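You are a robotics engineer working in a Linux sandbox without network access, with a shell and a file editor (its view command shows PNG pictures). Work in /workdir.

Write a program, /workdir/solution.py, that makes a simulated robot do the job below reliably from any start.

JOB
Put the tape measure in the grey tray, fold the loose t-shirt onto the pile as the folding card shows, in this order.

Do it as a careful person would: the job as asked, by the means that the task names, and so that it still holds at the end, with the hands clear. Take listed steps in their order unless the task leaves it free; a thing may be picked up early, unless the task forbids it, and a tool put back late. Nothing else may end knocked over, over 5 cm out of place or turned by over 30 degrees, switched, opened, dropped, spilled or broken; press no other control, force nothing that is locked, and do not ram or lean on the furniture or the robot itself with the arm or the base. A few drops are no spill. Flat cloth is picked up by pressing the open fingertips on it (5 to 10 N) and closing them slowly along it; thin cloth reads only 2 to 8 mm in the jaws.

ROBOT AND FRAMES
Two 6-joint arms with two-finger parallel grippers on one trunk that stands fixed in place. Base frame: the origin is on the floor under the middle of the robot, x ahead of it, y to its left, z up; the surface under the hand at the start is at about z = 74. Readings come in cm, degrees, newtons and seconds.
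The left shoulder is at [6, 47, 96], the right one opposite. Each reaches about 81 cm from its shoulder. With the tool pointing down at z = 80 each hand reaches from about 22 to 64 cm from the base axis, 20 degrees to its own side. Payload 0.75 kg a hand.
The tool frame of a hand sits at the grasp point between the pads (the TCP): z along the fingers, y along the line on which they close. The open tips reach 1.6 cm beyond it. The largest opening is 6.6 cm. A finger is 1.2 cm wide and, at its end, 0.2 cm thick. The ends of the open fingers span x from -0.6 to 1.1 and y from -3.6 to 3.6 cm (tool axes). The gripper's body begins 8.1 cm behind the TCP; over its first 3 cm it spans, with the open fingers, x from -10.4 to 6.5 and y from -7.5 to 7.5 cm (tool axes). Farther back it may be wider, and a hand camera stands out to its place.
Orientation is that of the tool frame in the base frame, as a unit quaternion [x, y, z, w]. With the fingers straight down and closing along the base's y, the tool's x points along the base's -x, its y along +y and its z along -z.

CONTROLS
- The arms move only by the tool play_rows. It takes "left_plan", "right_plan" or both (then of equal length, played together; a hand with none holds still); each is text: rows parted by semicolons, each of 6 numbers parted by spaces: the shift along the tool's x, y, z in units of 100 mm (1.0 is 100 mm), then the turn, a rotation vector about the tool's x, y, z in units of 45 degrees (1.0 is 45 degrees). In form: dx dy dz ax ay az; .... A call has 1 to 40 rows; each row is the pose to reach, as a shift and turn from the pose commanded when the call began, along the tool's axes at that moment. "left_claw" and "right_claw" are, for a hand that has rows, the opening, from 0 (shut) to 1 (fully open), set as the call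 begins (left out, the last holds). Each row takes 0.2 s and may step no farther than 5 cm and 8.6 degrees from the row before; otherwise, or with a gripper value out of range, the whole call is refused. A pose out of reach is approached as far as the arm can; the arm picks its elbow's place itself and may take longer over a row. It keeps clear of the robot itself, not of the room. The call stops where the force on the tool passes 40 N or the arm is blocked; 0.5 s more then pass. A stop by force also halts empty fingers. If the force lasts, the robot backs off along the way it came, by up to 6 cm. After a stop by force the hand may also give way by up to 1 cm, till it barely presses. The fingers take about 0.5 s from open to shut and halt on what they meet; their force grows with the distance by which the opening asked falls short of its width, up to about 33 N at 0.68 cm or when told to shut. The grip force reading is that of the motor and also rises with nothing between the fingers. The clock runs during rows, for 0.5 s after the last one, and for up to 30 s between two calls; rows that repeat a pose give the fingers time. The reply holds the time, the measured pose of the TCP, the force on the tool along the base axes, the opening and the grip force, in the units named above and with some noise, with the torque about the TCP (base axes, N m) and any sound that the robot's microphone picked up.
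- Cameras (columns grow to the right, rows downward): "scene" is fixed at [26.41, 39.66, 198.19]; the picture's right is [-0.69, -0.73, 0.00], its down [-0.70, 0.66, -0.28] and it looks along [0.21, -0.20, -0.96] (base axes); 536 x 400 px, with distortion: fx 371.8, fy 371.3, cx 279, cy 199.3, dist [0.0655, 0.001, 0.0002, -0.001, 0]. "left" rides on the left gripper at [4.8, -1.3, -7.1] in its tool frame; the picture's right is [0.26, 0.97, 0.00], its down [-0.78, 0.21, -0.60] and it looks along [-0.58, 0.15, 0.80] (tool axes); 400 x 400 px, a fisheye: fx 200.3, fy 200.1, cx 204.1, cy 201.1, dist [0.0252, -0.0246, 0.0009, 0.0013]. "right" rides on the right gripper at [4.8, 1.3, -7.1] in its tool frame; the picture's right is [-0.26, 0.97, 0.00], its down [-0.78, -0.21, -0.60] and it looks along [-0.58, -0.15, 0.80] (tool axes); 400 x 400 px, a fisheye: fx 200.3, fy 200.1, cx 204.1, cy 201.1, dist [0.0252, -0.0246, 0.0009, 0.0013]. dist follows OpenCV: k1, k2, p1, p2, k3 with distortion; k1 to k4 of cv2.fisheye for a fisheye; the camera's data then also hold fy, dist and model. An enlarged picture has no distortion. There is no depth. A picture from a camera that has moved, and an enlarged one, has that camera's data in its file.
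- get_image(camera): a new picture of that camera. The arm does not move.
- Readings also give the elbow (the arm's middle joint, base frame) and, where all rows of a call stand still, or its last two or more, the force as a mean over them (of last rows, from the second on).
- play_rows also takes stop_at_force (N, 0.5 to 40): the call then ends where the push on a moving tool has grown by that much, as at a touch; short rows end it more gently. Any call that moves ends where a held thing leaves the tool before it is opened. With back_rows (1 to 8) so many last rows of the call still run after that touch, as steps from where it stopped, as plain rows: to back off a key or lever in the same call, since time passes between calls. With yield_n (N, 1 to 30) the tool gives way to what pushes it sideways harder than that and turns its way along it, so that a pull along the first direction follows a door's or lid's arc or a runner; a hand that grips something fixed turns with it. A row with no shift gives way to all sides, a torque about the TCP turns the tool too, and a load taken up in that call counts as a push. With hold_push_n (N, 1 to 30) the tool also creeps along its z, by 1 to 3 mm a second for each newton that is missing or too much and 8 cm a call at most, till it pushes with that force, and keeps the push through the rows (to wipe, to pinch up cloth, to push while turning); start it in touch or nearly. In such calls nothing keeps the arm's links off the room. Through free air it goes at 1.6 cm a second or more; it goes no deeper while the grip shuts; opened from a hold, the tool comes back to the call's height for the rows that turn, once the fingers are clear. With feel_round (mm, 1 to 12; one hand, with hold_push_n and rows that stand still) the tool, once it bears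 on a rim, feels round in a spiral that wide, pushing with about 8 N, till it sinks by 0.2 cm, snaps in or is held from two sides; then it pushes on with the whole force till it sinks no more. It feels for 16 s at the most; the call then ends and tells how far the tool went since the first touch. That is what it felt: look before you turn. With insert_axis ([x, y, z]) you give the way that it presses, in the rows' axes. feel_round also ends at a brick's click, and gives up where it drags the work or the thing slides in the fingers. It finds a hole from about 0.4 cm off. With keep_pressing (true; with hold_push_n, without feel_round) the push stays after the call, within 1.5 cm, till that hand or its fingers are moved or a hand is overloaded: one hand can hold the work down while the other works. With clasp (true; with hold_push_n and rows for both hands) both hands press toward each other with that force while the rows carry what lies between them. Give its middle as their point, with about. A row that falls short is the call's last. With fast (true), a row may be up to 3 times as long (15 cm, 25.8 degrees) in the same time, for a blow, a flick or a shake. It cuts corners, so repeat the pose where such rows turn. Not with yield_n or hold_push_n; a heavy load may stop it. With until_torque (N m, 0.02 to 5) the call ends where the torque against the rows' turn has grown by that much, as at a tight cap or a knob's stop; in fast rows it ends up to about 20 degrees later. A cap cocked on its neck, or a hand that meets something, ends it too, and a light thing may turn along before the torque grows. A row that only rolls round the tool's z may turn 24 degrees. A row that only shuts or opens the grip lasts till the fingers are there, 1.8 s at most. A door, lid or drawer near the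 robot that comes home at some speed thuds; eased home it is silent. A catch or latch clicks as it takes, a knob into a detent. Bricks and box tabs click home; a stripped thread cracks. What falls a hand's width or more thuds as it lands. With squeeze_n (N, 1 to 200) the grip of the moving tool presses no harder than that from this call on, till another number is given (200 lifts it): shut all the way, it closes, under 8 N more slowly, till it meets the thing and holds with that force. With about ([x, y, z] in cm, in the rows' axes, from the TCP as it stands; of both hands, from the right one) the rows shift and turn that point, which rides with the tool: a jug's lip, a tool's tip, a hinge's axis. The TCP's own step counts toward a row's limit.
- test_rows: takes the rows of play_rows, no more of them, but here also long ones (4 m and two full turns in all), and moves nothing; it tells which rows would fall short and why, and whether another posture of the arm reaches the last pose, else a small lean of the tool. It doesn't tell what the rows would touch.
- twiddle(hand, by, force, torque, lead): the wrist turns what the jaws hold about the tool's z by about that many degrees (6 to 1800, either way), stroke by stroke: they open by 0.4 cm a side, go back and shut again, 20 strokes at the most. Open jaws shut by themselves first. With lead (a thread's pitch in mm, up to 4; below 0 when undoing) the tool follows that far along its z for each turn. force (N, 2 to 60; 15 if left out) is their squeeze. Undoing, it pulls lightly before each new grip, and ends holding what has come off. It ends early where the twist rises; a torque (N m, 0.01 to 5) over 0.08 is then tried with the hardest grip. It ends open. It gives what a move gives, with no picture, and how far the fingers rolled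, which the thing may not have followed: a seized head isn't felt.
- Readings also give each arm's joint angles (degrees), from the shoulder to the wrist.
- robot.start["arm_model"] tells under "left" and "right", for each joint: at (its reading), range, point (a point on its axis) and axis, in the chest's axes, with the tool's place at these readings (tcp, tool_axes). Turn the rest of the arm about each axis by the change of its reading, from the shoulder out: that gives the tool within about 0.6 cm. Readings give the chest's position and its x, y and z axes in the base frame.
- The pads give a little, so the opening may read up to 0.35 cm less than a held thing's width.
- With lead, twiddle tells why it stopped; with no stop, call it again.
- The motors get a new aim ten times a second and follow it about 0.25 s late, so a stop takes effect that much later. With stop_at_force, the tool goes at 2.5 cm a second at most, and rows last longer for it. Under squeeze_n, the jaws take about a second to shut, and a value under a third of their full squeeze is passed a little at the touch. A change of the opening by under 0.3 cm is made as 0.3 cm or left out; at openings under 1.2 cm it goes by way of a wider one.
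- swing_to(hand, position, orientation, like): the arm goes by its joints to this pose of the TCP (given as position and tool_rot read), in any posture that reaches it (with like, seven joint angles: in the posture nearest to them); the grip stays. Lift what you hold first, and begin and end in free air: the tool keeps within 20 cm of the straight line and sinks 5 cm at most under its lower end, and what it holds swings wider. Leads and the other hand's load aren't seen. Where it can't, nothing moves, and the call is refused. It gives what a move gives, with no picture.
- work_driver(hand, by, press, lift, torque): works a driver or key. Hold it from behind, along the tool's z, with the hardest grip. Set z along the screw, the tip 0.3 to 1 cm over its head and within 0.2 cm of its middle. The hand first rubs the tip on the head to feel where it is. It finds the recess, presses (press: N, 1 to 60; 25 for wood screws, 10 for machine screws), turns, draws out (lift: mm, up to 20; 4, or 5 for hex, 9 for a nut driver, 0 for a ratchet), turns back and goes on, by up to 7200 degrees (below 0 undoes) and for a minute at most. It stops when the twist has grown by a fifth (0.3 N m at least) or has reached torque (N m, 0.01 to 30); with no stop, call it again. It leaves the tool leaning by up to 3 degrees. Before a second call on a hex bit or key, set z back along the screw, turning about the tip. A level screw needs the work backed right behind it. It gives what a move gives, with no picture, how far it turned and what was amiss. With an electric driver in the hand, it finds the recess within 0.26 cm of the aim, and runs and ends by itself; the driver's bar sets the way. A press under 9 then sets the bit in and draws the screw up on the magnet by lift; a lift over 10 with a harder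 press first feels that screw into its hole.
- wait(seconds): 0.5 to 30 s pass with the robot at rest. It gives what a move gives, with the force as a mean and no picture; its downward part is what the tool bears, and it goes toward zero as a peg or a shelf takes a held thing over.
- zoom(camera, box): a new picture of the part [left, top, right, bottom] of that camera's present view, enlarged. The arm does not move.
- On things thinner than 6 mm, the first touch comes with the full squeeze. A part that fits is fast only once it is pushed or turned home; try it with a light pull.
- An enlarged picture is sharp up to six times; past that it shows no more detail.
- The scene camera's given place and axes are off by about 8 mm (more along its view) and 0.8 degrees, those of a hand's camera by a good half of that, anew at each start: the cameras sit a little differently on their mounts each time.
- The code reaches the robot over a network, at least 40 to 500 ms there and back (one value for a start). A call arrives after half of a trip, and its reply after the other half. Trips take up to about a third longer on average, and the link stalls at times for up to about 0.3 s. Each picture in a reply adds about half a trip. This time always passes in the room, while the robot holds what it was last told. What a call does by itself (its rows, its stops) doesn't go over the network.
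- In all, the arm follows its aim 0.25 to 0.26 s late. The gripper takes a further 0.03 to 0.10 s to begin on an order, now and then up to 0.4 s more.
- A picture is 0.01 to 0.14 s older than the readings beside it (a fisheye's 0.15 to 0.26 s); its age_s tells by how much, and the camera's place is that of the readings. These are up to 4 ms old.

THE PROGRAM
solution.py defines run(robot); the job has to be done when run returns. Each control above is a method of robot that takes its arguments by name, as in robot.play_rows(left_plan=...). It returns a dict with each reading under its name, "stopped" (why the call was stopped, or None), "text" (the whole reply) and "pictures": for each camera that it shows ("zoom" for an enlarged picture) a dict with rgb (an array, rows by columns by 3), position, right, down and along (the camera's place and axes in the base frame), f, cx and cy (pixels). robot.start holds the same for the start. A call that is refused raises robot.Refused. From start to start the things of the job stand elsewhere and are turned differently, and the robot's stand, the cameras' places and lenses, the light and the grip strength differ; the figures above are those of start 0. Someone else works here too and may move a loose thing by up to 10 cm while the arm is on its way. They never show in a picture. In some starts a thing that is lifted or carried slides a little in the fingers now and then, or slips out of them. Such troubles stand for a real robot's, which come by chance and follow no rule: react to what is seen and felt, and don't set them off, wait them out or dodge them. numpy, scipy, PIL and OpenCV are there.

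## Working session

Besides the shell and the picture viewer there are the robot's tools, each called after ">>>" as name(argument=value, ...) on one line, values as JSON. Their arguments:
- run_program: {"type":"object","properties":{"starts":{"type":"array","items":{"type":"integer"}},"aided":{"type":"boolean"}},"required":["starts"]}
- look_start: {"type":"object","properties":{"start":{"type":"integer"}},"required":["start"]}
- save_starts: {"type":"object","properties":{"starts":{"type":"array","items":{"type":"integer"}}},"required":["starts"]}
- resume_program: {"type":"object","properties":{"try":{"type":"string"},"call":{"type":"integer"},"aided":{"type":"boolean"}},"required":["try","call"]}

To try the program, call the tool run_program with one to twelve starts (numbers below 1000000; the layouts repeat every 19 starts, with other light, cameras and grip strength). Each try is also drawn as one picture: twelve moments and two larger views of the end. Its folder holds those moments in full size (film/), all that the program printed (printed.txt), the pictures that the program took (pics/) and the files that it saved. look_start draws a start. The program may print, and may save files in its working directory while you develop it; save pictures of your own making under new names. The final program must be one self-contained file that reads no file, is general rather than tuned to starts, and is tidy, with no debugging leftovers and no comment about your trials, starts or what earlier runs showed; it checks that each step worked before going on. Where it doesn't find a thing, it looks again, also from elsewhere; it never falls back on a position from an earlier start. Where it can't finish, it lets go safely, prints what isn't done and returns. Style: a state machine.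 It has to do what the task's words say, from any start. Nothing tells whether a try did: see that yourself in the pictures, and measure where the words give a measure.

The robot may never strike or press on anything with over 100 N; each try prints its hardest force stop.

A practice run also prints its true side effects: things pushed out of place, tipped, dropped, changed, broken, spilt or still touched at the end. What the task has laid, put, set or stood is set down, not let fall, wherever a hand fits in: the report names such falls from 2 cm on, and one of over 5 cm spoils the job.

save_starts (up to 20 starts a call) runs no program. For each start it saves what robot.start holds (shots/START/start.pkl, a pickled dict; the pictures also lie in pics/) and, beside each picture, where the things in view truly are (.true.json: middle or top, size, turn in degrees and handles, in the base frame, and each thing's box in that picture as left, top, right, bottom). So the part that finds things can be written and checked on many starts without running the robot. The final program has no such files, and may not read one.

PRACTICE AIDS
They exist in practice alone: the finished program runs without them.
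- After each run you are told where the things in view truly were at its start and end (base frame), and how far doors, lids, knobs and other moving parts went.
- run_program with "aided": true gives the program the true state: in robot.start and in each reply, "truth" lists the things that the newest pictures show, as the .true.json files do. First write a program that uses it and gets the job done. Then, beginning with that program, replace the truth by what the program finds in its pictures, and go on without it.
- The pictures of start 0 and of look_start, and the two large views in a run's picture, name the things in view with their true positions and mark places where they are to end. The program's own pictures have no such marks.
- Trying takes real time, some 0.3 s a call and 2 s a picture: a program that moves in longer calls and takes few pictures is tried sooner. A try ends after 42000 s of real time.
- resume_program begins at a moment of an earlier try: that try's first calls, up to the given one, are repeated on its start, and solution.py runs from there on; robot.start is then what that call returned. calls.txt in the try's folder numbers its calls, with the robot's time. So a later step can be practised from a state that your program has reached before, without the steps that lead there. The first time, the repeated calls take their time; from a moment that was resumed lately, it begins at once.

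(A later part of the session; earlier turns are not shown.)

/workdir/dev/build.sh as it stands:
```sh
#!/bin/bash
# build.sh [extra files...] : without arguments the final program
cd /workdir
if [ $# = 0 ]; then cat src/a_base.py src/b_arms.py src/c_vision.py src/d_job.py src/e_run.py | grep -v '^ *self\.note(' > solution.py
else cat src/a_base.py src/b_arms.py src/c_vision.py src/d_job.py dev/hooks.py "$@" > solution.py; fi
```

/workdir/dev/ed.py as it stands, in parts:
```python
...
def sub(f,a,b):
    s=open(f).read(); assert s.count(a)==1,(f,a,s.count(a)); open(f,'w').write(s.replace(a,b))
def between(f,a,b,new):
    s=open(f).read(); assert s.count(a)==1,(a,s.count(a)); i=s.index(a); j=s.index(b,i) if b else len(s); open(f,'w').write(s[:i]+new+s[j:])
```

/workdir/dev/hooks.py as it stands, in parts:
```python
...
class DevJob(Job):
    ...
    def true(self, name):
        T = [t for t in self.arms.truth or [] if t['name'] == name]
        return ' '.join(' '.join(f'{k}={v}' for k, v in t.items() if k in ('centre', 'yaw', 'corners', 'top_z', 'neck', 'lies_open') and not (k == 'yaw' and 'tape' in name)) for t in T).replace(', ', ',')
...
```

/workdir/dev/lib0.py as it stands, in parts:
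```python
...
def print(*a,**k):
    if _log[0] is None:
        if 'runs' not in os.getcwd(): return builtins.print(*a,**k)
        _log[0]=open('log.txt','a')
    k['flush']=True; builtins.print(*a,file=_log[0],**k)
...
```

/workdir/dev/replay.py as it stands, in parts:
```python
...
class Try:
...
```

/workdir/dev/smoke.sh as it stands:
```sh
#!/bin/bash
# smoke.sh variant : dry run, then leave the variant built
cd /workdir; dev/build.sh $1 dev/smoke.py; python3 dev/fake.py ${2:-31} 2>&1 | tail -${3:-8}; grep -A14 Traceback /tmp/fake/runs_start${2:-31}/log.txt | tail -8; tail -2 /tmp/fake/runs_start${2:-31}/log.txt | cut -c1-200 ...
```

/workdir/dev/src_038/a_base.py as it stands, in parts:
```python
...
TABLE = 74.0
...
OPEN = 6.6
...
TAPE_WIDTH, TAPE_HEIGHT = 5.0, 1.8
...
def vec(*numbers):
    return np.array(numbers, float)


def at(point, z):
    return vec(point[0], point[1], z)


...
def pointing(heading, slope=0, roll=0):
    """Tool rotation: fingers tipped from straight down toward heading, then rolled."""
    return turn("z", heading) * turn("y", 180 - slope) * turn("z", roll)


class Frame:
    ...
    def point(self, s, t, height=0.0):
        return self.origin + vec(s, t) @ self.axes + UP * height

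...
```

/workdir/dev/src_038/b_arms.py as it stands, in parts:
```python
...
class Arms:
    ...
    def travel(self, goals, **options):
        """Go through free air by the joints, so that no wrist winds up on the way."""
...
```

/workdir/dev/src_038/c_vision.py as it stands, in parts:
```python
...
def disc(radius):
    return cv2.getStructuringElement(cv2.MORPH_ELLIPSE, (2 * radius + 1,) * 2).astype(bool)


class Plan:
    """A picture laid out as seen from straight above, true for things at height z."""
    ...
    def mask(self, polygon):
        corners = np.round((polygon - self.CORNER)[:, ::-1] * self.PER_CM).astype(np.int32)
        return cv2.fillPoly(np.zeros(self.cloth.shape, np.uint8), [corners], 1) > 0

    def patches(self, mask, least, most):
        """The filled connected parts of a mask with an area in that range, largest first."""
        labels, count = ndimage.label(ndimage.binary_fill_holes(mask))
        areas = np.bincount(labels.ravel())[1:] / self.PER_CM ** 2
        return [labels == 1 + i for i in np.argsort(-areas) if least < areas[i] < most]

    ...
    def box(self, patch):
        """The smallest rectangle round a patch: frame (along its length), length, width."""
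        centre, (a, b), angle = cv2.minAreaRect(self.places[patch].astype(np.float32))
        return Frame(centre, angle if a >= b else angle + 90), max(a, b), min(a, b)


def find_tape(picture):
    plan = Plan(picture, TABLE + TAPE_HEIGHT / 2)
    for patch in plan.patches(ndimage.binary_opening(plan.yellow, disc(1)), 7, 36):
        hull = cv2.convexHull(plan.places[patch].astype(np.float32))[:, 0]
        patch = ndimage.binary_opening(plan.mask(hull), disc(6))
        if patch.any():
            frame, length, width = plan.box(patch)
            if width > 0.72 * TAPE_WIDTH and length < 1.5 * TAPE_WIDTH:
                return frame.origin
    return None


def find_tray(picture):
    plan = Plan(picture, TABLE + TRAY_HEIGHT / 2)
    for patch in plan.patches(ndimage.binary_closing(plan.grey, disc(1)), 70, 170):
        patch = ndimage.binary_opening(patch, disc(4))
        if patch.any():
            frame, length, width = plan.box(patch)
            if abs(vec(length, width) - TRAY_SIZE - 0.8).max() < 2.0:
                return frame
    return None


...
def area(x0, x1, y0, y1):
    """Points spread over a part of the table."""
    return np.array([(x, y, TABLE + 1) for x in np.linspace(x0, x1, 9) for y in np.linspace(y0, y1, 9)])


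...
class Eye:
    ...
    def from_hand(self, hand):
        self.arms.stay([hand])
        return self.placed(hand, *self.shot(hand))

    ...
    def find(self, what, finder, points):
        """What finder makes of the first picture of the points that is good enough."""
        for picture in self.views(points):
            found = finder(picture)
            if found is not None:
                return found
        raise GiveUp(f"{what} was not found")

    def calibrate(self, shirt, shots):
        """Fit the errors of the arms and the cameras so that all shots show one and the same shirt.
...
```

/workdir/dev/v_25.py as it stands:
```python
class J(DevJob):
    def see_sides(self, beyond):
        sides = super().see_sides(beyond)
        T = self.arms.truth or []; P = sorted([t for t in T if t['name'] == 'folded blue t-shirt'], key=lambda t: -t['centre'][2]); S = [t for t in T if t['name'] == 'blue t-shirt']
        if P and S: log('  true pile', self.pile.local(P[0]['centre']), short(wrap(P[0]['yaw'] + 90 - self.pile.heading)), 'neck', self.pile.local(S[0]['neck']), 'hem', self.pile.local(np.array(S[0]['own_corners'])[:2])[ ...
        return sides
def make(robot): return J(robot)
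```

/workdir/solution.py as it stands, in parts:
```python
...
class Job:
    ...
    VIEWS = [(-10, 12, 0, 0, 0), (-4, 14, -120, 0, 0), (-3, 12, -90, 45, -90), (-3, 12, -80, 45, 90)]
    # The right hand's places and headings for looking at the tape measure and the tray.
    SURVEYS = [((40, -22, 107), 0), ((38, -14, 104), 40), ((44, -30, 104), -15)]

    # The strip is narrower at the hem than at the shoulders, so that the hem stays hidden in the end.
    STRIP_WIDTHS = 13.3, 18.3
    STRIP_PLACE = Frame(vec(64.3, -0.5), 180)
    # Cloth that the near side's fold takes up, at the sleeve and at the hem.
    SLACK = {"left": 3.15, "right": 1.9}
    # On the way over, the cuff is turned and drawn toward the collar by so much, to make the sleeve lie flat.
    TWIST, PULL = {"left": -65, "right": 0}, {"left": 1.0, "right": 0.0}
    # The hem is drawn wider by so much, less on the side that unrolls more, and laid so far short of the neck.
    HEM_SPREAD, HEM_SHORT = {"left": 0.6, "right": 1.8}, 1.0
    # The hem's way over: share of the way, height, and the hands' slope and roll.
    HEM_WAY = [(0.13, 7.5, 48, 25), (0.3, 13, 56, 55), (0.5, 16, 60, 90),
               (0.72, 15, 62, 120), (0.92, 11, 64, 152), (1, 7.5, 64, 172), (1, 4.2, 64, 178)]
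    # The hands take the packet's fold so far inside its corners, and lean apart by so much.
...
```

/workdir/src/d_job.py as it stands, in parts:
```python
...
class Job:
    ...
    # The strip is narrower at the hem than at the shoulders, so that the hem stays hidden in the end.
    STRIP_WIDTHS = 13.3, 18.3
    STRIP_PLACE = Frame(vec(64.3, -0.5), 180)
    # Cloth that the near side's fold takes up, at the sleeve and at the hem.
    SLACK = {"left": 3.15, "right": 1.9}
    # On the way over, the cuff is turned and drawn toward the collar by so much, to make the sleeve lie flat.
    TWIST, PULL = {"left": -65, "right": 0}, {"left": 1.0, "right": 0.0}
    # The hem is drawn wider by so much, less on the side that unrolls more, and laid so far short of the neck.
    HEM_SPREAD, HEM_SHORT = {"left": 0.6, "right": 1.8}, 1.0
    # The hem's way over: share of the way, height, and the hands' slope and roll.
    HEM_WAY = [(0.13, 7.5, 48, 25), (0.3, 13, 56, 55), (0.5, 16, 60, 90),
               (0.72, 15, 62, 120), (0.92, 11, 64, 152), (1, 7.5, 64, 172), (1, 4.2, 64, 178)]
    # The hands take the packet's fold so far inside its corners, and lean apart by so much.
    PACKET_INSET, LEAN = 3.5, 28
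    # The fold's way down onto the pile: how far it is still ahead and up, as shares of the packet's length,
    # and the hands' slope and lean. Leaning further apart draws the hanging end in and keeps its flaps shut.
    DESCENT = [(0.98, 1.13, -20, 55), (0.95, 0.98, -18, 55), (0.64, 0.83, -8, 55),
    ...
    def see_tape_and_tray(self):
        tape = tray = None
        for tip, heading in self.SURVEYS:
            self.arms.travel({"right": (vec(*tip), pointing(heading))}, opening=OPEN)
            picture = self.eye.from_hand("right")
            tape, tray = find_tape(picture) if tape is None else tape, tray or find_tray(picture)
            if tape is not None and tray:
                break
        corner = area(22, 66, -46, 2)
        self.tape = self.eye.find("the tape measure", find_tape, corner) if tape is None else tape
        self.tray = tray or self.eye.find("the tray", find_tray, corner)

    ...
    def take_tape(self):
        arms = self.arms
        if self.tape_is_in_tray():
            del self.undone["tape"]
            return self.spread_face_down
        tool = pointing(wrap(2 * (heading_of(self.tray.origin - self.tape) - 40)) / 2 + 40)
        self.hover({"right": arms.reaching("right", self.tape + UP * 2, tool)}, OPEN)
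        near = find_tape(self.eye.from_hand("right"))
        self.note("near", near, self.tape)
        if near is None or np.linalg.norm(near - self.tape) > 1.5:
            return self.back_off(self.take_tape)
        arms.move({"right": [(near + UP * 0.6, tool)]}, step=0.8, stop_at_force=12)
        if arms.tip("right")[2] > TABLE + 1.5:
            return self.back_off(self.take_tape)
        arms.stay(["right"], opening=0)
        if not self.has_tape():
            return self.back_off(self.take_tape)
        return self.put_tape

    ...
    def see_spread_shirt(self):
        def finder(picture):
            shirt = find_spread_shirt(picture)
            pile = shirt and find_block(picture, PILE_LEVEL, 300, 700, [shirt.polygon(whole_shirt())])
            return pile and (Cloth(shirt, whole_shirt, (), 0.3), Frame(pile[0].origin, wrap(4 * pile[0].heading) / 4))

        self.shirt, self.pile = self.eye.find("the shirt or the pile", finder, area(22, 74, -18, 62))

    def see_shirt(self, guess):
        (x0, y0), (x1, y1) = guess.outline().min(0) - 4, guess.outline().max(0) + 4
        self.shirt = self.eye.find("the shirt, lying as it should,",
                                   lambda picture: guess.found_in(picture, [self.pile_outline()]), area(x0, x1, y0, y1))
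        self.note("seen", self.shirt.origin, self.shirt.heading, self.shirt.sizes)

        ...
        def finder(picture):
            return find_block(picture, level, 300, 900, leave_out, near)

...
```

```bash
cd /workdir; ls shots | wc -l; python3 - <<'E'
import json,glob,re
seen={}
for f in sorted(glob.glob('shots/*/**/*scene*.true.json',recursive=True)):
    n=int(re.search(r'shots/(\d+)',f).group(1))
    d=json.load(open(f))
    th=d if isinstance(d,list) else d.get('things',d)
    out={}
    for t in th:
        nm=t.get('name','')
        if 'tape' in nm or 'tray' in nm:
            out[nm]=t.get('middle') or t.get('top')
    seen.setdefault(n%19,[]).append((n,out))
for k in sorted(seen): print(k,seen[k][0],seen[k][-1])
E
sed -n 1,60p src/a_base.py; sed -n 236,283p src/c_vision.py
```

```text
43
0 (0, {'tape measure': None, 'works tray': [40.9, -30.4, 74.4], 'grey tray': None}) (95, {'tape measure': None, 'works tray': [40.9, -30.4, 74.4], 'grey tray': None})
1 (1, {'tape measure': None, 'works tray': [45.8, -24.9, 74.4], 'grey tray': None}) (96, {'tape measure': None, 'works tray': [45.8, -24.9, 74.4], 'grey tray': None})
2 (2, {'tape measure': None, 'works tray': [47.1, -25.8, 74.4], 'grey tray': None}) (97, {'tape measure': None, 'works tray': [47.1, -25.8, 74.4], 'grey tray': None})
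3 (3, {'tape measure': None, 'works tray': [49.6, -28.9, 74.4], 'grey tray': None}) (98, {'tape measure': None, 'works tray': [49.6, -28.9, 74.4], 'grey tray': None})
4 (4, {'tape measure': None, 'works tray': [47.7, -25.5, 74.4], 'grey tray': None}) (99, {'tape measure': None, 'works tray': [47.7, -25.5, 74.4], 'grey tray': None})
5 (100, {'tape measure': None, 'works tray': [48.1, -25.9, 74.4], 'grey tray': None}) (5, {'tape measure': None, 'works tray': [48.1, -25.9, 74.4], 'grey tray': None})
6 (101, {'tape measure': None, 'works tray': [41.9, -29.5, 74.4], 'grey tray': None}) (6, {'tape measure': None, 'works tray': [41.9, -29.5, 74.4], 'grey tray': None})
7 (102, {'tape measure': None, 'works tray': [36.0, -26.8, 74.4], 'grey tray': None}) (7, {'tape measure': None, 'works tray': [36.0, -26.8, 74.4], 'grey tray': None})
8 (103, {'tape measure': None, 'works tray': [38.1, -28.0, 74.4], 'grey tray': None}) (8, {'tape measure': None, 'works tray': [38.1, -28.0, 74.4], 'grey tray': None})
9 (104, {'tape measure': None, 'works tray': [36.2, -27.4, 74.4], 'grey tray': None}) (9, {'tape measure': None, 'works tray': [36.2, -27.4, 74.4], 'grey tray': None})
10 (10, {'tape measure': None, 'works tray': [39.1, -27.3, 74.4], 'grey tray': None}) (105, {'tape measure': None, 'works tray': [39.1, -27.3, 74.4], 'grey tray': None})
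11 (106, {'tape measure': None, 'works tray': [33.7, -28.7, 74.4], 'grey tray': None}) (11, {'tape measure': None, 'works tray': [33.7, -28.7, 74.4], 'grey tray': None})
12 (107, {'tape measure': None, 'works tray': [44.4, -25.5, 74.4], 'grey tray': None}) (12, {'tape measure': None, 'works tray': [44.3, -25.5, 74.4], 'grey tray': None})
13 (108, {'tape measure': None, 'works tray': [48.2, -28.9, 74.4], 'grey tray': None}) (13, {'tape measure': None, 'works tray': [48.2, -28.9, 74.4], 'grey tray': None})
14 (109, {'tape measure': None, 'works tray': [43.6, -26.7, 74.4], 'grey tray': None}) (14, {'tape measure': None, 'works tray': [43.6, -26.7, 74.4], 'grey tray': None})
15 (110, {'tape measure': None, 'works tray': [42.2, -30.0, 74.4], 'grey tray': None}) (91, {'tape measure': None, 'works tray': [42.2, -30.0, 74.4], 'grey tray': None})
16 (111, {'tape measure': None, 'works tray': [33.7, -26.7, 74.4], 'grey tray': None}) (92, {'tape measure': None, 'works tray': [33.7, -26.7, 74.4], 'grey tray': None})
17 (112, {'tape measure': None, 'works tray': [42.4, -27.5, 74.4], 'grey tray': None}) (93, {'tape measure': None, 'works tray': [42.4, -27.5, 74.4], 'grey tray': None})
18 (113, {'tape measure': None, 'works tray': [48.2, -25.2, 74.4], 'grey tray': None}) (94, {'tape measure': None, 'works tray': [48.3, -25.2, 74.4], 'grey tray': None})
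"""Put the tape measure in the tray, then fold the loose t-shirt onto the pile.

The shirt is folded as the card shows: face down, sides and sleeves in, hem up
to the collar, turned over onto the pile. The last step takes both hands, so the
pile is slid to where both reach it and is put back in its place afterwards.

Lengths are in cm and angles in degrees, in the robot's base frame.
"""
from collections import Counter

import cv2
import numpy as np
from scipy import ndimage
from scipy.optimize import least_squares
from scipy.spatial.transform import Rotation

HANDS = ("left", "right")
SIDE = {"left": 1, "right": -1}
UP = np.array([0.0, 0.0, 1.0])
TABLE = 74.0
FLAT_CLOTH = TABLE + 0.3

# The arms: link lengths, the fingertips in the tool frame, the largest opening.
UPPER_ARM, ELBOW_OFFSET = np.hypot(30, 6), np.degrees(np.arctan2(6, 30))
FOREARM, HAND = 30.0, 20.0
TIP = np.array([0.0, 0.0, 1.6])
OPEN = 6.6
ROLL_RANGE = 167

# The things. The shirt's half outline runs from the hem's corner to the neck,
# as (distance from the hem, distance from the middle line).
TAPE_WIDTH, TAPE_HEIGHT = 5.0, 1.8
TRAY_SIZE, TRAY_HEIGHT, TRAY_FLOOR = (11.0, 9.0), 2.0, 0.4
PILE_LENGTH, PILE_WIDTH, PILE_HEIGHT = 22.9, 18.9, 4.2
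PILE_LEVEL, STACK_LEVEL = 2.7, 3.8  # the height of its outline, without and with the shirt
PILE_OFFSET, PILE_DRAG = 1.2, 9.0  # its middle lies so far toward the collar; it bears at about this radius
HEM_CORNER, CUFF_TOP, SHOULDER = (0.0, 16.65), (34.2, 25.5), (41.2, 14.4)
COLLAR = [(44.0, 6.6), (45.3, 5.4), (43.9, 2.8), (43.5, 0.0)]
SHIRT_HALF = [HEM_CORNER, (26.4, 16.6), (24.9, 20.3), CUFF_TOP, SHOULDER] + COLLAR
SHIRT_LENGTH = 43.5


class GiveUp(Exception):
    """The job cannot be carried on."""


# ---------------------------------------------------------------- geometry

def vec(*numbers):
    return np.array(numbers, float)


def at(point, z):
    return vec(point[0], point[1], z)


def toward(heading):
    return vec(np.cos(np.radians(heading)), np.sin(np.radians(heading)), 0)


        pixels = project(self.placed("scene", self.camera), points)
        size = self.camera["rgb"].shape[1::-1]
        box = np.clip([pixels.min(0) - 4, pixels.max(0) + 4], 0, size).astype(int)
        self.latest = self.arms.call("zoom", camera="scene", box=box.ravel().tolist())["pictures"]["zoom"]
        return self.placed("scene", self.latest)

    def rest(self, hand, points, choice):
        """The resting pose that hides least of the points (or the next best one)."""
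        ranking = []
        for heading, distance in self.RESTS:
            heading *= SIDE[hand]
            pose = self.arms.shoulder[hand] + toward(heading) * distance, pointing(heading)
            q = self.arms.angles(hand, *pose)
            covered = np.clip(1 - self.arms.sight_gap(hand, q, self.place, points) / 3, 0, 2).sum()
            ranking.append((covered + abs(q - self.arms.joints(hand))[:3].sum() / 200, pose))
        return sorted(ranking, key=lambda entry: entry[0])[choice][1]

    def step_aside(self, points, hands=HANDS, choice=0):
        goals = {h: self.rest(h, points, choice) for h in hands}
        goals = {h: pose for h, pose in goals.items() if np.linalg.norm(pose[0] - self.arms.tip(h)) > 3}
        if goals:
            self.arms.travel(goals)

    def from_above(self, hand, point, turned=0):
        """A picture of a hand's camera that looks down on a point ahead of the fingers."""
        shoulder = at(self.arms.shoulder[hand], TABLE + 32)
        heading = heading_of(point - shoulder) + turned
        reach = at(point, TABLE + 32) - toward(heading) * 17 - shoulder
        tip = shoulder + toward(heading_of(reach)) * np.clip(np.linalg.norm(reach), 22, 40)
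        self.arms.travel({hand: (tip, pointing(heading, -24))}, opening=OPEN)
        return self.from_hand(hand)

    def views(self, points):
        """Pictures of the points, each from another place or with the arms elsewhere."""
        middle = points.mean(0)
        for choice, hand in enumerate(HANDS if middle[1] > -3 else HANDS[::-1]):
            self.step_aside(points, choice=choice)
            yield self.zoom(middle + (points - middle) * (1.1 + 0.4 * choice))
            yield self.from_above(hand, middle)

    def find(self, what, finder, points):
        """What finder makes of the first picture of the points that is good enough."""
        for picture in self.views(points):
            found = finder(picture)
            if found is not None:
                return found
        raise GiveUp(f"{what} was not found")
```

```bash
cd /workdir; python3 - <<'E'
import json,glob,re
seen={}
for f in sorted(glob.glob('shots/*/**/*.true.json',recursive=True)):
    n=int(re.search(r'shots/(\d+)',f).group(1))
    d=json.load(open(f))
    th=d if isinstance(d,list) else d.get('things',d)
    for t in th:
        if t.get('name','')=='tape measure':
            seen.setdefault(n%19,t)
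for k in sorted(seen): print(k,{a:b for a,b in seen[k].items() if a not in('name','box')})
E
grep -h "near" runs/038_*/printed.txt 2>/dev/null | head -3; ls runs | tail -3
```

```text
0 {'centre': [29.2, -17.6, 74.9], 'size': [5.0, 5.0, 1.8], 'yaw': -51.0, 'tilt': 0, 'foot_top_z': [74.0, 75.8]}
1 {'centre': [36.0, -22.0, 74.9], 'size': [5.0, 5.0, 1.8], 'yaw': -80.0, 'tilt': 0, 'foot_top_z': [74.0, 75.8]}
2 {'centre': [35.6, -25.0, 74.9], 'size': [5.0, 5.0, 1.8], 'yaw': -83.0, 'tilt': 0, 'foot_top_z': [74.0, 75.8]}
3 {'centre': [30.3, -22.2, 74.9], 'size': [5.0, 5.0, 1.8], 'yaw': -56.0, 'tilt': 0, 'foot_top_z': [74.0, 75.8]}
4 {'centre': [36.2, -20.1, 74.9], 'size': [5.0, 5.0, 1.8], 'yaw': -60.0, 'tilt': 0, 'foot_top_z': [74.0, 75.8]}
5 {'centre': [37.9, -13.0, 74.9], 'size': [5.0, 5.0, 1.8], 'yaw': -79.0, 'tilt': 0, 'foot_top_z': [74.0, 75.8]}
6 {'centre': [33.6, -13.8, 74.9], 'size': [5.0, 5.0, 1.8], 'yaw': -31.0, 'tilt': 0, 'foot_top_z': [74.0, 75.8]}
7 {'centre': [34.0, -14.2, 74.9], 'size': [5.0, 5.0, 1.8], 'yaw': -69.0, 'tilt': 0, 'foot_top_z': [74.0, 75.8]}
8 {'centre': [37.8, -13.8, 74.9], 'size': [5.0, 5.0, 1.8], 'yaw': -42.0, 'tilt': 0, 'foot_top_z': [74.0, 75.8]}
9 {'centre': [38.1, -13.7, 74.9], 'size': [5.0, 5.0, 1.8], 'yaw': -45.0, 'tilt': 0, 'foot_top_z': [74.0, 75.8]}
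10 {'centre': [37.9, -15.7, 74.9], 'size': [5.0, 5.0, 1.8], 'yaw': -52.0, 'tilt': 0, 'foot_top_z': [74.0, 75.8]}
11 {'centre': [32.3, -16.9, 74.9], 'size': [5.0, 5.0, 1.8], 'yaw': -70.0, 'tilt': 0, 'foot_top_z': [74.0, 75.8]}
12 {'centre': [34.1, -13.6, 74.9], 'size': [5.0, 5.0, 1.8], 'yaw': -41.0, 'tilt': 0, 'foot_top_z': [74.0, 75.8]}
13 {'centre': [28.7, -18.5, 74.9], 'size': [5.0, 5.0, 1.8], 'yaw': -78.0, 'tilt': 0, 'foot_top_z': [74.0, 75.8]}
14 {'centre': [30.6, -15.7, 74.9], 'size': [5.0, 5.0, 1.8], 'yaw': -79.0, 'tilt': 0, 'foot_top_z': [74.0, 75.8]}
15 {'centre': [29.8, -14.2, 74.9], 'size': [5.0, 5.0, 1.8], 'yaw': -65.0, 'tilt': 0, 'foot_top_z': [74.0, 75.8]}
16 {'centre': [34.4, -14.0, 74.9], 'size': [5.0, 5.0, 1.8], 'yaw': -44.0, 'tilt': 0, 'foot_top_z': [74.0, 75.8]}
17 {'centre': [31.1, -20.7, 74.9], 'size': [5.0, 5.0, 1.8], 'yaw': -89.0, 'tilt': 0, 'foot_top_z': [74.0, 75.8]}
18 {'centre': [31.7, -23.6, 74.9], 'size': [5.0, 5.0, 1.8], 'yaw': -62.0, 'tilt': 0, 'foot_top_z': [74.0, 75.8]}
038_start112
038_start113
038_start114
```

```bash
cd /workdir; python3 - <<'E'
exec(open('dev/ed.py').read())
between(C,'def find_tape(picture):','def find_tray(picture):','''def find_tape(picture, near):
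    """The middle of the yellow disc on the table that is nearest to a point."""
    plan, found = Plan(picture, TABLE + TAPE_HEIGHT / 2), []
    for patch in plan.patches(ndimage.binary_opening(plan.yellow, disc(1)), 7, 36):
        hull = cv2.convexHull(plan.places[patch].astype(np.float32))[:, 0]
        patch = ndimage.binary_opening(plan.mask(hull), disc(6))
        if patch.any():
            frame, length, width = plan.box(patch)
            if width > 0.72 * TAPE_WIDTH and length < 1.5 * TAPE_WIDTH and frame.origin[0] > TABLE_EDGE:
                found.append(frame.origin)
    return min(found, key=lambda place: np.linalg.norm(place - near), default=None)


''')
sub(A,'TABLE = 74.0\n','TABLE, TABLE_EDGE = 74.0, 22.5  # the height of its top, and how far ahead it begins\n')
sub(D,'''        tape = tray = None
        for tip, heading in self.SURVEYS:
            self.arms.travel({"right": (vec(*tip), pointing(heading))}, opening=OPEN)
            picture = self.eye.from_hand("right")
            tape, tray = find_tape(picture) if tape is None else tape, tray or find_tray(picture)
            if tape is not None and tray:
                break
        corner = area(22, 66, -46, 2)
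        self.tape = self.eye.find("the tape measure", find_tape, corner) if tape is None else tape
''','''        def finder(picture):
            return find_tape(picture, at(corner.mean(0), TABLE))

        corner, tape, tray = area(22, 66, -46, 2), None, None
        for tip, heading in self.SURVEYS:
            self.arms.travel({"right": (vec(*tip), pointing(heading))}, opening=OPEN)
            picture = self.eye.from_hand("right")
            tape, tray = finder(picture) if tape is None else tape, tray or find_tray(picture)
            if tape is not None and tray:
                break
        self.tape = self.eye.find("the tape measure", finder, corner) if tape is None else tape
''')
sub(D,'near = find_tape(self.eye.from_hand("right"))','near = find_tape(self.eye.from_hand("right"), self.tape)')
sub(D,'HEM_SPREAD, HEM_SHORT = {"left": 0.6, "right": 1.8}, 1.0','HEM_SPREAD, HEM_SHORT = {"left": 1.0, "right": 1.35}, 1.0')
E
grep -n "def find_tape" -B2 -A16 src/c_vision.py; grep -n "def area" -A6 src/a_base.py; grep -n "class Frame" -A12 src/a_base.py; cat dev/ed.py
cat > /tmp/tp.py <<'E'
exec(open('/workdir/dev/replay.py').read())
ims=[]
for run,ns in (('038',range(103,115)),):
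  for n in ns:
    T=Try(run,n); T.calibrate(); fs=[f for f in T.files[9:] if 'right' in f][:3]; out=[n]
    for f in fs:
        pic=T.pic(f)
        p=find_tape(pic,vec(44,-22,74))
        out.append(f'| {None if p is None else np.round(p,1)}')
    print(*out)
E
dev/build.sh; head -20 dev/replay.py; timeout 400 python3 /tmp/tp.py
```

```text
87-
88-
89:def find_tape(picture, near):
90-    """The middle of the yellow disc on the table that is nearest to a point."""
91-    plan, found = Plan(picture, TABLE + TAPE_HEIGHT / 2), []
92-    for patch in plan.patches(ndimage.binary_opening(plan.yellow, disc(1)), 7, 36):
93-        hull = cv2.convexHull(plan.places[patch].astype(np.float32))[:, 0]
94-        patch = ndimage.binary_opening(plan.mask(hull), disc(6))
95-        if patch.any():
96-            frame, length, width = plan.box(patch)
97-            if width > 0.72 * TAPE_WIDTH and length < 1.5 * TAPE_WIDTH and frame.origin[0] > TABLE_EDGE:
98-                found.append(frame.origin)
99-    return min(found, key=lambda place: np.linalg.norm(place - near), default=None)
100-
101-
102-def find_tray(picture):
103-    plan = Plan(picture, TABLE + TRAY_HEIGHT / 2)
104-    for patch in plan.patches(ndimage.binary_closing(plan.grey, disc(1)), 70, 170):
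105-        patch = ndimage.binary_opening(patch, disc(4))
78:class Frame:
79-    """A place and heading on the table; s runs along the heading, t to its left."""
80-
81-    def __init__(self, origin, heading):
82-        self.origin = at(origin, TABLE)
83-        self.heading = heading
84-        self.axes = np.array([toward(heading), toward(heading + 90)])
85-
86-    def point(self, s, t, height=0.0):
87-        return self.origin + vec(s, t) @ self.axes + UP * height
88-
89-    def polygon(self, corners):
90-        return (self.origin + np.asarray(corners) @ self.axes)[:, :2]
A,B,C,D=[f'/workdir/src/{n}.py' for n in('a_base','b_arms','c_vision','d_job')]
def sub(f,a,b):
    s=open(f).read(); assert s.count(a)==1,(f,a,s.count(a)); open(f,'w').write(s.replace(a,b))
def between(f,a,b,new):
    s=open(f).read(); assert s.count(a)==1,(a,s.count(a)); i=s.index(a); j=s.index(b,i) if b else len(s); open(f,'w').write(s[:i]+new+s[j:])
"""Offline view of an unaided try: rebuilds the readings from the pictures' camera data and calibrates."""
import pickle,glob,json,os,sys,numpy as np
exec(''.join(open(f'/workdir/src/{f}.py').read() for f in ('a_base','b_arms','c_vision','d_job')))
np.set_printoptions(precision=2,suppress=True,linewidth=200)
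class Try:
    def __init__(s,run,n):
        s.dir=f'/workdir/runs/{run}_start{n}'; s.n=n
        class R: start=pickle.load(open(f'/workdir/shots/{n}/start.pkl','rb'))
        s.arms=Arms(R); s.eye=Eye(s.arms); s.mount={}
        for h in HANDS:
            tip,tool,q=s.arms.reading(h); c=R.start['pictures'][h]
            s.mount[h]=tool.inv().apply(np.array(c['position'])-tip), tool.inv()*Rotation.from_matrix(camera_axes(c).T)
        s.files=[os.path.basename(f)[:-4] for f in sorted(glob.glob(s.dir+'/pics/*.png'))][3:]
    def shot(s,f):
        p=json.load(open(f'{s.dir}/pics/{f}.json')); p={k:np.array(v) if isinstance(v,list) else v for k,v in p.items()}
        p['rgb']=cv2.imread(f'{s.dir}/pics/{f}.png')[:,:,::-1].copy(); h=f[4:]
        if h=='zoom': return 'scene',p,None
        off,rot=s.mount[h]; tool=Rotation.from_matrix(camera_axes(p).T)*rot.inv(); tip=p['position']-tool.apply(off)
        return h,p,(tip,tool,s.arms.angles(h,tip,tool))
    def pic(s,f): return s.eye.placed(*s.shot(f))
103 | None | [ 38.  -13.6  74. ] | [ 38.2 -28.5  74. ]
104 | [ 37.7 -13.2  74. ] | [ 38.2 -13.4  74. ] | [ 36.  -27.2  74. ]
105 | [ 37.8 -15.8  74. ] | [ 37.9 -16.   74. ] | [ 38.7 -27.8  74. ]
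106 | [ 32.2 -16.6  74. ] | [ 32.3 -16.7  74. ] | [ 33.4 -28.4  74. ]
107 | [ 34.1 -12.5  74. ] | [ 34.2 -12.9  74. ] | [ 45.1 -24.3  74. ]
108 | [ 29.2 -18.8  74. ] | [ 29.5 -18.9  74. ] | [ 49.5 -29.4  74. ]
109 | [ 30.6 -15.1  74. ] | [ 30.5 -15.6  74. ] | [ 44.3 -25.8  74. ]
110 | [ 29.4 -13.6  74. ] | [ 29.2 -13.6  74. ] | [ 42.2 -29.4  74. ]
111 | [ 33.8 -13.3  74. ] | [ 34.8 -13.6  74. ] | [ 32.5 -26.4  74. ]
112 | [ 31.3 -20.5  74. ] | [ 31.1 -20.9  74. ] | [ 42.8 -27.6  74. ]
113 | [ 31.8 -23.8  74. ] | [ 32. -24.  74.] | [ 48.7 -25.4  74. ]
114 | [ 29.9 -17.9  74. ] | [ 29.9 -18.2  74. ] | [ 30.  -17.9  74. ]
```

```bash
cd /workdir; python3 - <<'E'
exec(open('dev/ed.py').read())
sub(D,'SLACK = {"left": 3.15, "right": 1.9}','SLACK = {"left": 3.05, "right": 1.9}')
E
timeout 500 dev/smoke.sh dev/v_25.py 31 4 2>&1 | tail -15; dev/build.sh; awk 'length>120' solution.py; python3 -m pyflakes solution.py 2>/dev/null; grep -n "note\b\|note(" solution.py | head; diff dev/solution_038.py solution.py
```

```text
--- 31
call 14 calibrate right {'roll2'}  end [44.  -4.  88.8] q [  39.   31.   91.   54.   35. -169.]
call 15 calibrate right {'roll2'}  end [44.  -4.  88.8] q [  39.   31.   91.   54.   35. -169.]
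    clock 24.8
    try: nxt = super().enter(state)
               ~~~~~~~~~~~~~^^^^^^^
  File "/workdir/solution.py", line 757, in enter
    return state()
  File "/workdir/solution.py", line 919, in take_tape
    near = find_tape(self.eye.from_hand("right"), self.tape)
TypeError: S.see_tape_and_tray.<locals>.<lambda>() takes 1 positional argument but 2 were given


end {'tape': 'the tape measure is not in the tray', 'shirt': 'the t-shirt does not lie neatly folded on the pile'} 24.8 0
20c20
< TABLE = 74.0
---
> TABLE, TABLE_EDGE = 74.0, 22.5  # the height of its top, and how far ahead it begins
464,465c464,466
< def find_tape(picture):
<     plan = Plan(picture, TABLE + TAPE_HEIGHT / 2)
---
> def find_tape(picture, near):
>     """The middle of the yellow disc on the table that is nearest to a point."""
>     plan, found = Plan(picture, TABLE + TAPE_HEIGHT / 2), []
471,473c472,474
<             if width > 0.72 * TAPE_WIDTH and length < 1.5 * TAPE_WIDTH:
<                 return frame.origin
<     return None
---
>             if width > 0.72 * TAPE_WIDTH and length < 1.5 * TAPE_WIDTH and frame.origin[0] > TABLE_EDGE:
>                 found.append(frame.origin)
>     return min(found, key=lambda place: np.linalg.norm(place - near), default=None)
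712c713
<     SLACK = {"left": 3.15, "right": 1.9}
---
>     SLACK = {"left": 3.05, "right": 1.9}
716c717
<     HEM_SPREAD, HEM_SHORT = {"left": 0.6, "right": 1.8}, 1.0
---
>     HEM_SPREAD, HEM_SHORT = {"left": 1.0, "right": 1.35}, 1.0
892c893,896
<         tape = tray = None
---
>         def finder(picture):
>             return find_tape(picture, at(corner.mean(0), TABLE))
> 
>         corner, tape, tray = area(22, 66, -46, 2), None, None
896c900
<             tape, tray = find_tape(picture) if tape is None else tape, tray or find_tray(picture)
---
>             tape, tray = finder(picture) if tape is None else tape, tray or find_tray(picture)
899,900c903
<         corner = area(22, 66, -46, 2)
<         self.tape = self.eye.find("the tape measure", find_tape, corner) if tape is None else tape
---
>         self.tape = self.eye.find("the tape measure", finder, corner) if tape is None else tape
914c917
<         near = find_tape(self.eye.from_hand("right"))
---
>         near = find_tape(self.eye.from_hand("right"), self.tape)
```

```bash
cd /workdir; grep -rn "find_tape" dev/*.py dev/*.sh | grep -v solution_ | cut -c1-220
```

```text
dev/cal6.py:29:            P=eye.placed('right',d['pic'],rd(d)); a,b=find_tape(P),find_tray(P)
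dev/smoke.py:22:        global find_tape; find_tape = lambda p: self.tape
dev/tvis.py:8:    t0=time.time(); f=find_spread_shirt(p); tr=find_tray(p); tp=find_tape(p)
```

```bash
cd /workdir; sed -i 's/find_tape = lambda p: self.tape/find_tape = lambda p, near: self.tape/' dev/smoke.py; timeout 500 dev/smoke.sh dev/v_25.py 31 4 2>&1 | tail -8; dev/build.sh; awk 'length>120' solution.py; grep -c "note" solution.py; python3 -c "
import ast;ast.parse(open('solution.py').read())"; grep -n "def area" -A5 solution.py; cp solution.py dev/solution_039.py; cp -r src dev/src_039
```

```text
call 131 align_packet left {'roll2'}  end [33.6 26.1 81.6] q [-22.  11. 142. -91.  27. 171.]
call 132 align_packet left {'roll2'}  end [30.6 27.  90.6] q [-23. -11. 143. -55.  33. 129.]
    clock 214.2
Done.
== finish #147 t=210.4 real=2
end {} 214.2 2
0
570:def area(x0, x1, y0, y1):
571-    """Points spread over a part of the table."""
572-    return np.array([(x, y, TABLE + 1) for x in np.linspace(x0, x1, 9) for y in np.linspace(y0, y1, 9)])
573-
574-
575-def around(point, reach):
```

>>> run_program(starts=[115,116,117,118,119,120,121,122,123,124])

```text
start 115: the program ran to its end; ended at 232 s after 149 calls; force stops 0; side effects: none; picture: runs/040_start115/film.png
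truly, at the start (base frame, cm): tape measure middle [36.0, -22.0, 74.9], turned -80.0 degrees; works tray top [45.8, -24.9, 74.4], turned -93.0 degrees; blue t-shirt middle [49.1, 9.0, 74.2], its own corners (two of the hem, then the upper outer ends) [[24.3, 23.2, 74.2], [27.8, -9.9, 74.2], [63.2, -14.9, 74.3], [57.9, 35.3, 74.3]], the middle of its top edge [69.3, 11.2, 74.2], 100% lying open; grey tray middle [45.8, -24.9, 75.0], turned -93.0 degrees
truly, at the end (base frame, cm): tape measure middle [45.6, -25.0, 75.3], turned -64.0 degrees; works tray top [45.8, -24.9, 74.4], turned -93.0 degrees; blue t-shirt middle [38.8, 46.8, 79.9], its own corners (two of the hem, then the upper outer ends) [[46.2, 50.4, 79.2], [45.9, 41.4, 78.7], [44.0, 50.8, 79.4], [45.3, 41.5, 81.0]], the middle of its top edge [50.6, 48.8, 78.3], 25% lying open; folded blue t-shirt middle [40.8, 47.0, 77.1], turned -79.0 degrees; folded blue t-shirt middle [40.8, 47.5, 75.0], turned -80.0 degrees; grey tray middle [45.8, -24.9, 75.0], turned -93.0 degrees
Done.

start 116: the program ran to its end; ended at 258 s after 149 calls; force stops 0; side effects: none; picture: runs/040_start116/film.png
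truly, at the start (base frame, cm): tape measure middle [35.6, -25.0, 74.9], turned -83.0 degrees; works tray top [47.1, -25.8, 74.4], turned -68.0 degrees; blue t-shirt middle [49.1, 9.0, 74.2], its own corners (two of the hem, then the upper outer ends) [[24.3, 23.2, 74.2], [27.8, -9.9, 74.2], [63.2, -14.9, 74.3], [57.9, 35.3, 74.3]], the middle of its top edge [69.3, 11.2, 74.2], 100% lying open; grey tray middle [47.1, -25.8, 75.0], turned -68.0 degrees
truly, at the end (base frame, cm): tape measure middle [47.2, -25.8, 75.3], turned -56.0 degrees; works tray top [47.1, -25.8, 74.4], turned -68.0 degrees; blue t-shirt middle [39.8, 44.8, 79.6], its own corners (two of the hem, then the upper outer ends) [[48.8, 49.6, 78.5], [49.2, 40.9, 79.8], [44.2, 50.1, 79.9], [44.2, 38.0, 81.1]], the middle of its top edge [50.5, 43.4, 78.6], 25% lying open; folded blue t-shirt middle [42.1, 44.8, 77.1], turned -91.0 degrees; folded blue t-shirt middle [42.0, 44.3, 75.0], turned -92.0 degrees; grey tray middle [47.1, -25.8, 75.0], turned -68.0 degrees
Done.

start 117: the program ran to its end; ended at 234 s after 149 calls; force stops 0; side effects: none; picture: runs/040_start117/film.png
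truly, at the start (base frame, cm): tape measure middle [30.3, -22.2, 74.9], turned -56.0 degrees; works tray top [49.6, -28.9, 74.4], turned -79.0 degrees; blue t-shirt middle [49.1, 9.0, 74.2], its own corners (two of the hem, then the upper outer ends) [[24.3, 23.2, 74.2], [27.8, -9.9, 74.2], [63.2, -14.9, 74.3], [57.9, 35.3, 74.3]], the middle of its top edge [69.3, 11.2, 74.2], 100% lying open; grey tray middle [49.6, -28.9, 75.0], turned -79.0 degrees
truly, at the end (base frame, cm): tape measure middle [49.9, -29.1, 75.3], turned -26.0 degrees; works tray top [49.6, -28.9, 74.4], turned -79.0 degrees; blue t-shirt middle [43.1, 48.4, 79.8], its own corners (two of the hem, then the upper outer ends) [[52.6, 50.7, 78.9], [52.0, 42.7, 79.5], [48.6, 52.4, 79.9], [46.1, 41.5, 81.0]], the middle of its top edge [54.1, 48.4, 78.5], 25% lying open; folded blue t-shirt middle [45.1, 48.4, 77.1], turned -95.0 degrees; folded blue t-shirt middle [44.9, 47.8, 75.0], turned -94.0 degrees; grey tray middle [49.6, -28.9, 75.0], turned -79.0 degrees
Done.

start 118: the program ran to its end; ended at 231 s after 149 calls; force stops 0; side effects: none; picture: runs/040_start118/film.png
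truly, at the start (base frame, cm): tape measure middle [36.2, -20.1, 74.9], turned -60.0 degrees; works tray top [47.7, -25.5, 74.4], turned -70.0 degrees; blue t-shirt middle [49.1, 9.0, 74.2], its own corners (two of the hem, then the upper outer ends) [[24.3, 23.2, 74.2], [27.8, -9.9, 74.2], [63.2, -14.9, 74.3], [57.9, 35.3, 74.3]], the middle of its top edge [69.3, 11.2, 74.2], 100% lying open; grey tray middle [47.7, -25.5, 75.0], turned -70.0 degrees; folded blue t-shirt middle [40.0, 49.2, 77.1], turned -76.0 degrees
truly, at the end (base frame, cm): tape measure middle [47.9, -26.0, 75.3], turned -16.0 degrees; works tray top [47.7, -25.5, 74.4], turned -70.0 degrees; blue t-shirt middle [39.2, 47.9, 79.8], its own corners (two of the hem, then the upper outer ends) [[47.5, 54.5, 78.8], [48.8, 44.3, 79.2], [43.0, 53.6, 79.6], [46.4, 43.5, 81.5]], the middle of its top edge [50.1, 51.2, 78.3], 26% lying open; folded blue t-shirt middle [40.6, 48.6, 77.1], turned -74.0 degrees; folded blue t-shirt middle [40.6, 49.0, 75.0], turned -75.0 degrees; grey tray middle [47.7, -25.5, 75.0], turned -70.0 degrees
Done.

start 119: the program ran to its end; ended at 262 s after 153 calls; force stops 2, the hardest at 45 N; side effects: none; picture: runs/040_start119/film.png
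truly, at the start (base frame, cm): tape measure middle [37.9, -13.0, 74.9], turned -79.0 degrees; works tray top [48.1, -25.9, 74.4], turned -102.0 degrees; blue t-shirt middle [49.1, 9.1, 74.2], its own corners (two of the hem, then the upper outer ends) [[24.3, 23.2, 74.2], [27.8, -9.9, 74.2], [63.2, -14.8, 74.3], [57.9, 35.4, 74.3]], the middle of its top edge [69.3, 11.2, 74.2], 100% lying open; grey tray middle [48.1, -25.9, 75.0], turned -102.0 degrees
truly, at the end (base frame, cm): tape measure middle [48.6, -26.0, 75.3], turned -39.0 degrees; works tray top [48.1, -25.9, 74.4], turned -102.0 degrees; blue t-shirt middle [41.1, 48.5, 79.6], its own corners (two of the hem, then the upper outer ends) [[49.0, 52.7, 79.6], [51.7, 44.3, 78.7], [43.1, 54.0, 79.1], [47.9, 43.0, 80.9]], the middle of its top edge [52.3, 50.7, 78.3], 26% lying open; folded blue t-shirt middle [43.0, 49.2, 77.1], turned -74.0 degrees; folded blue t-shirt middle [42.8, 49.4, 75.0], turned -74.0 degrees; grey tray middle [48.1, -25.9, 75.0], turned -102.0 degrees
Done.

start 120: the program ran to its end; ended at 243 s after 157 calls; force stops 0; side effects: none; picture: runs/040_start120/film.png
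truly, at the start (base frame, cm): tape measure middle [33.6, -13.8, 74.9], turned -31.0 degrees; works tray top [41.9, -29.5, 74.4], turned -100.0 degrees; blue t-shirt middle [49.1, 9.1, 74.2], its own corners (two of the hem, then the upper outer ends) [[24.3, 23.2, 74.2], [27.8, -9.9, 74.2], [63.2, -14.8, 74.3], [57.9, 35.4, 74.3]], the middle of its top edge [69.3, 11.2, 74.2], 100% lying open; grey tray middle [41.9, -29.5, 75.0], turned -100.0 degrees
truly, at the end (base frame, cm): tape measure middle [42.2, -29.6, 75.3], turned 22.0 degrees; works tray top [41.9, -29.5, 74.4], turned -100.0 degrees; blue t-shirt middle [46.5, 49.3, 79.6], its own corners (two of the hem, then the upper outer ends) [[53.5, 56.3, 79.0], [56.6, 47.5, 79.6], [50.4, 54.8, 79.6], [53.1, 46.2, 81.2]], the middle of its top edge [57.0, 53.8, 78.3], 26% lying open; folded blue t-shirt middle [48.4, 49.7, 77.1], turned -69.0 degrees; folded blue t-shirt middle [48.2, 49.6, 75.0], turned -70.0 degrees
Done.

start 121: the program ran to its end; ended at 251 s after 157 calls; force stops 0; side effects: none; picture: runs/040_start121/film.png
truly, at the start (base frame, cm): tape measure middle [34.0, -14.2, 74.9], turned -69.0 degrees; works tray top [36.0, -26.8, 74.4], turned -112.0 degrees; blue t-shirt middle [49.1, 9.0, 74.2], its own corners (two of the hem, then the upper outer ends) [[24.3, 23.2, 74.2], [27.8, -9.9, 74.2], [63.2, -14.9, 74.3], [57.9, 35.3, 74.3]], the middle of its top edge [69.3, 11.2, 74.2], 100% lying open; grey tray middle [36.0, -26.8, 75.0], turned -112.0 degrees; folded blue t-shirt middle [40.6, 46.1, 77.1], turned -98.0 degrees
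truly, at the end (base frame, cm): tape measure middle [35.9, -27.2, 75.3], turned -10.0 degrees; works tray top [36.0, -26.8, 74.4], turned -112.0 degrees; blue t-shirt middle [39.4, 45.3, 79.7], its own corners (two of the hem, then the upper outer ends) [[49.9, 50.7, 78.3], [46.8, 38.9, 78.9], [45.3, 49.5, 79.7], [43.9, 38.1, 80.9]], the middle of its top edge [51.1, 43.8, 78.3], 27% lying open; folded blue t-shirt middle [40.9, 45.4, 77.1], turned -96.0 degrees; grey tray middle [36.0, -26.8, 75.0], turned -112.0 degrees; folded blue t-shirt middle [41.0, 44.6, 75.0], turned -96.0 degrees
Done.

start 122: the program ran to its end; ended at 272 s after 149 calls; force stops 0; side effects: none; picture: runs/040_start122/film.png
truly, at the start (base frame, cm): tape measure middle [37.8, -13.8, 74.9], turned -42.0 degrees; works tray top [38.1, -28.0, 74.4], turned -111.0 degrees; blue t-shirt middle [49.1, 9.0, 74.2], its own corners (two of the hem, then the upper outer ends) [[24.3, 23.2, 74.2], [27.8, -9.9, 74.2], [63.2, -14.9, 74.3], [57.9, 35.3, 74.3]], the middle of its top edge [69.3, 11.2, 74.2], 100% lying open; grey tray middle [38.1, -28.0, 75.0], turned -111.0 degrees
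truly, at the end (base frame, cm): tape measure middle [37.9, -28.3, 75.3], turned 25.0 degrees; works tray top [38.2, -27.8, 74.4], turned -111.0 degrees; blue t-shirt middle [39.7, 46.7, 79.7], its own corners (two of the hem, then the upper outer ends) [[48.8, 51.6, 78.6], [47.8, 40.6, 78.8], [45.0, 51.0, 79.7], [44.8, 41.2, 81.5]], the middle of its top edge [50.8, 46.0, 78.3], 26% lying open; folded blue t-shirt middle [42.2, 46.5, 77.1], turned -91.0 degrees; folded blue t-shirt middle [42.0, 46.5, 75.0], turned -91.0 degrees; grey tray middle [38.2, -27.8, 75.0], turned -111.0 degrees
Done.

start 123: the program ran to its end; ended at 247 s after 149 calls; force stops 0; side effects: none; picture: runs/040_start123/film.png
truly, at the start (base frame, cm): tape measure middle [38.1, -13.7, 74.9], turned -45.0 degrees; works tray top [36.2, -27.4, 74.4], turned -67.0 degrees; blue t-shirt middle [49.1, 9.0, 74.2], its own corners (two of the hem, then the upper outer ends) [[24.3, 23.2, 74.2], [27.8, -9.9, 74.2], [63.2, -14.9, 74.3], [57.9, 35.3, 74.3]], the middle of its top edge [69.3, 11.2, 74.2], 100% lying open; grey tray middle [36.2, -27.4, 75.0], turned -67.0 degrees; folded blue t-shirt middle [41.4, 46.1, 77.1], turned -89.0 degrees
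truly, at the end (base frame, cm): tape measure middle [36.3, -27.4, 75.3], turned -109.0 degrees; works tray top [36.2, -27.4, 74.4], turned -67.0 degrees; blue t-shirt middle [40.8, 44.8, 79.6], its own corners (two of the hem, then the upper outer ends) [[49.8, 49.3, 78.9], [49.9, 38.1, 78.8], [44.7, 51.5, 80.2], [46.0, 38.5, 80.8]], the middle of its top edge [52.3, 45.1, 78.3], 26% lying open; grey tray middle [36.2, -27.4, 75.0], turned -67.0 degrees
Done.

start 124: the program ran to its end; ended at 273 s after 158 calls; force stops 1, the hardest at 40 N; side effects: none; picture: runs/040_start124/film.png
truly, at the start (base frame, cm): tape measure middle [37.9, -15.7, 74.9], turned -52.0 degrees; works tray top [39.1, -27.3, 74.4], turned -106.0 degrees; blue t-shirt middle [49.1, 9.0, 74.2], its own corners (two of the hem, then the upper outer ends) [[24.3, 23.2, 74.2], [27.8, -9.9, 74.2], [63.2, -14.9, 74.3], [57.9, 35.3, 74.3]], the middle of its top edge [69.3, 11.2, 74.2], 100% lying open; grey tray middle [39.1, -27.3, 75.0], turned -106.0 degrees
truly, at the end (base frame, cm): tape measure middle [39.1, -27.3, 75.3], turned 9.0 degrees; works tray top [39.1, -27.3, 74.4], turned -106.0 degrees; blue t-shirt middle [38.4, 46.7, 79.8], its own corners (two of the hem, then the upper outer ends) [[47.3, 47.4, 79.7], [42.7, 38.1, 79.2], [43.9, 49.0, 80.0], [41.7, 39.7, 81.4]], the middle of its top edge [50.0, 44.8, 78.3], 26% lying open; grey tray middle [39.1, -27.3, 75.0], turned -106.0 degrees; folded blue t-shirt middle [40.6, 46.4, 77.1], turned -103.0 degrees; folded blue t-shirt middle [40.7, 45.4, 75.0], turned -102.0 degrees
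Done.
```

```bash
cd /workdir; ls runs | tail -22; cat /tmp/st.py; diff solution.py dev/solution_039.py && echo same
```

```text
038_start103
038_start104
038_start105
038_start106
038_start107
038_start108
038_start109
038_start110
038_start111
038_start112
038_start113
038_start114
040_start115
040_start116
040_start117
040_start118
040_start119
040_start120
040_start121
040_start122
040_start123
040_start124
exec(open('/workdir/dev/replay.py').read())
P={103:(41.8,45.9,-90,51.5,45.2),104:(42.4,45.2,-86,52.3,43.9),105:(42.1,45.4,-103,51,42.7),106:(42.3,48.7,-82,51.1,48.2),107:(44.8,47.5,-104,55.2,46.7),108:(43.8,47.6,-84,53.4,48.6),109:(39.3,47.9,-101,47.3,46.2),110:(49.2,47.2,-82,58.2,48.6),111:(45.8,49.1,-71,54.2,51.2),112:(39.9,48,-83,48.9,49.4),113:(47.5,47.1,-89,57.3,47.1)}
ims=[]
for n,p in P.items():
    T=Try('038',n); ok=T.calibrate(); ims.append(stack(T,*p[:3])); print(n,ok,'neck',Frame(p[:2],p[2]+90).local(p[3:]))
sheet(ims,4)
same
```

>>> save_starts(starts=[115,116,117,118,119,120,121,122,123,124])

```text
shots/115: start.pkl, pics/000_scene.true.json, pics/000_right.true.json, pics/000_left.true.json
shots/116: start.pkl, pics/000_scene.true.json, pics/000_right.true.json, pics/000_left.true.json
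shots/117: start.pkl, pics/000_scene.true.json, pics/000_right.true.json, pics/000_left.true.json
shots/118: start.pkl, pics/000_scene.true.json, pics/000_right.true.json, pics/000_left.true.json
shots/119: start.pkl, pics/000_scene.true.json, pics/000_right.true.json, pics/000_left.true.json
shots/120: start.pkl, pics/000_scene.true.json, pics/000_right.true.json, pics/000_left.true.json
shots/121: start.pkl, pics/000_scene.true.json, pics/000_right.true.json, pics/000_left.true.json
shots/122: start.pkl, pics/000_scene.true.json, pics/000_right.true.json, pics/000_left.true.json
shots/123: start.pkl, pics/000_scene.true.json, pics/000_right.true.json, pics/000_left.true.json
shots/124: start.pkl, pics/000_scene.true.json, pics/000_right.true.json, pics/000_left.true.json
```

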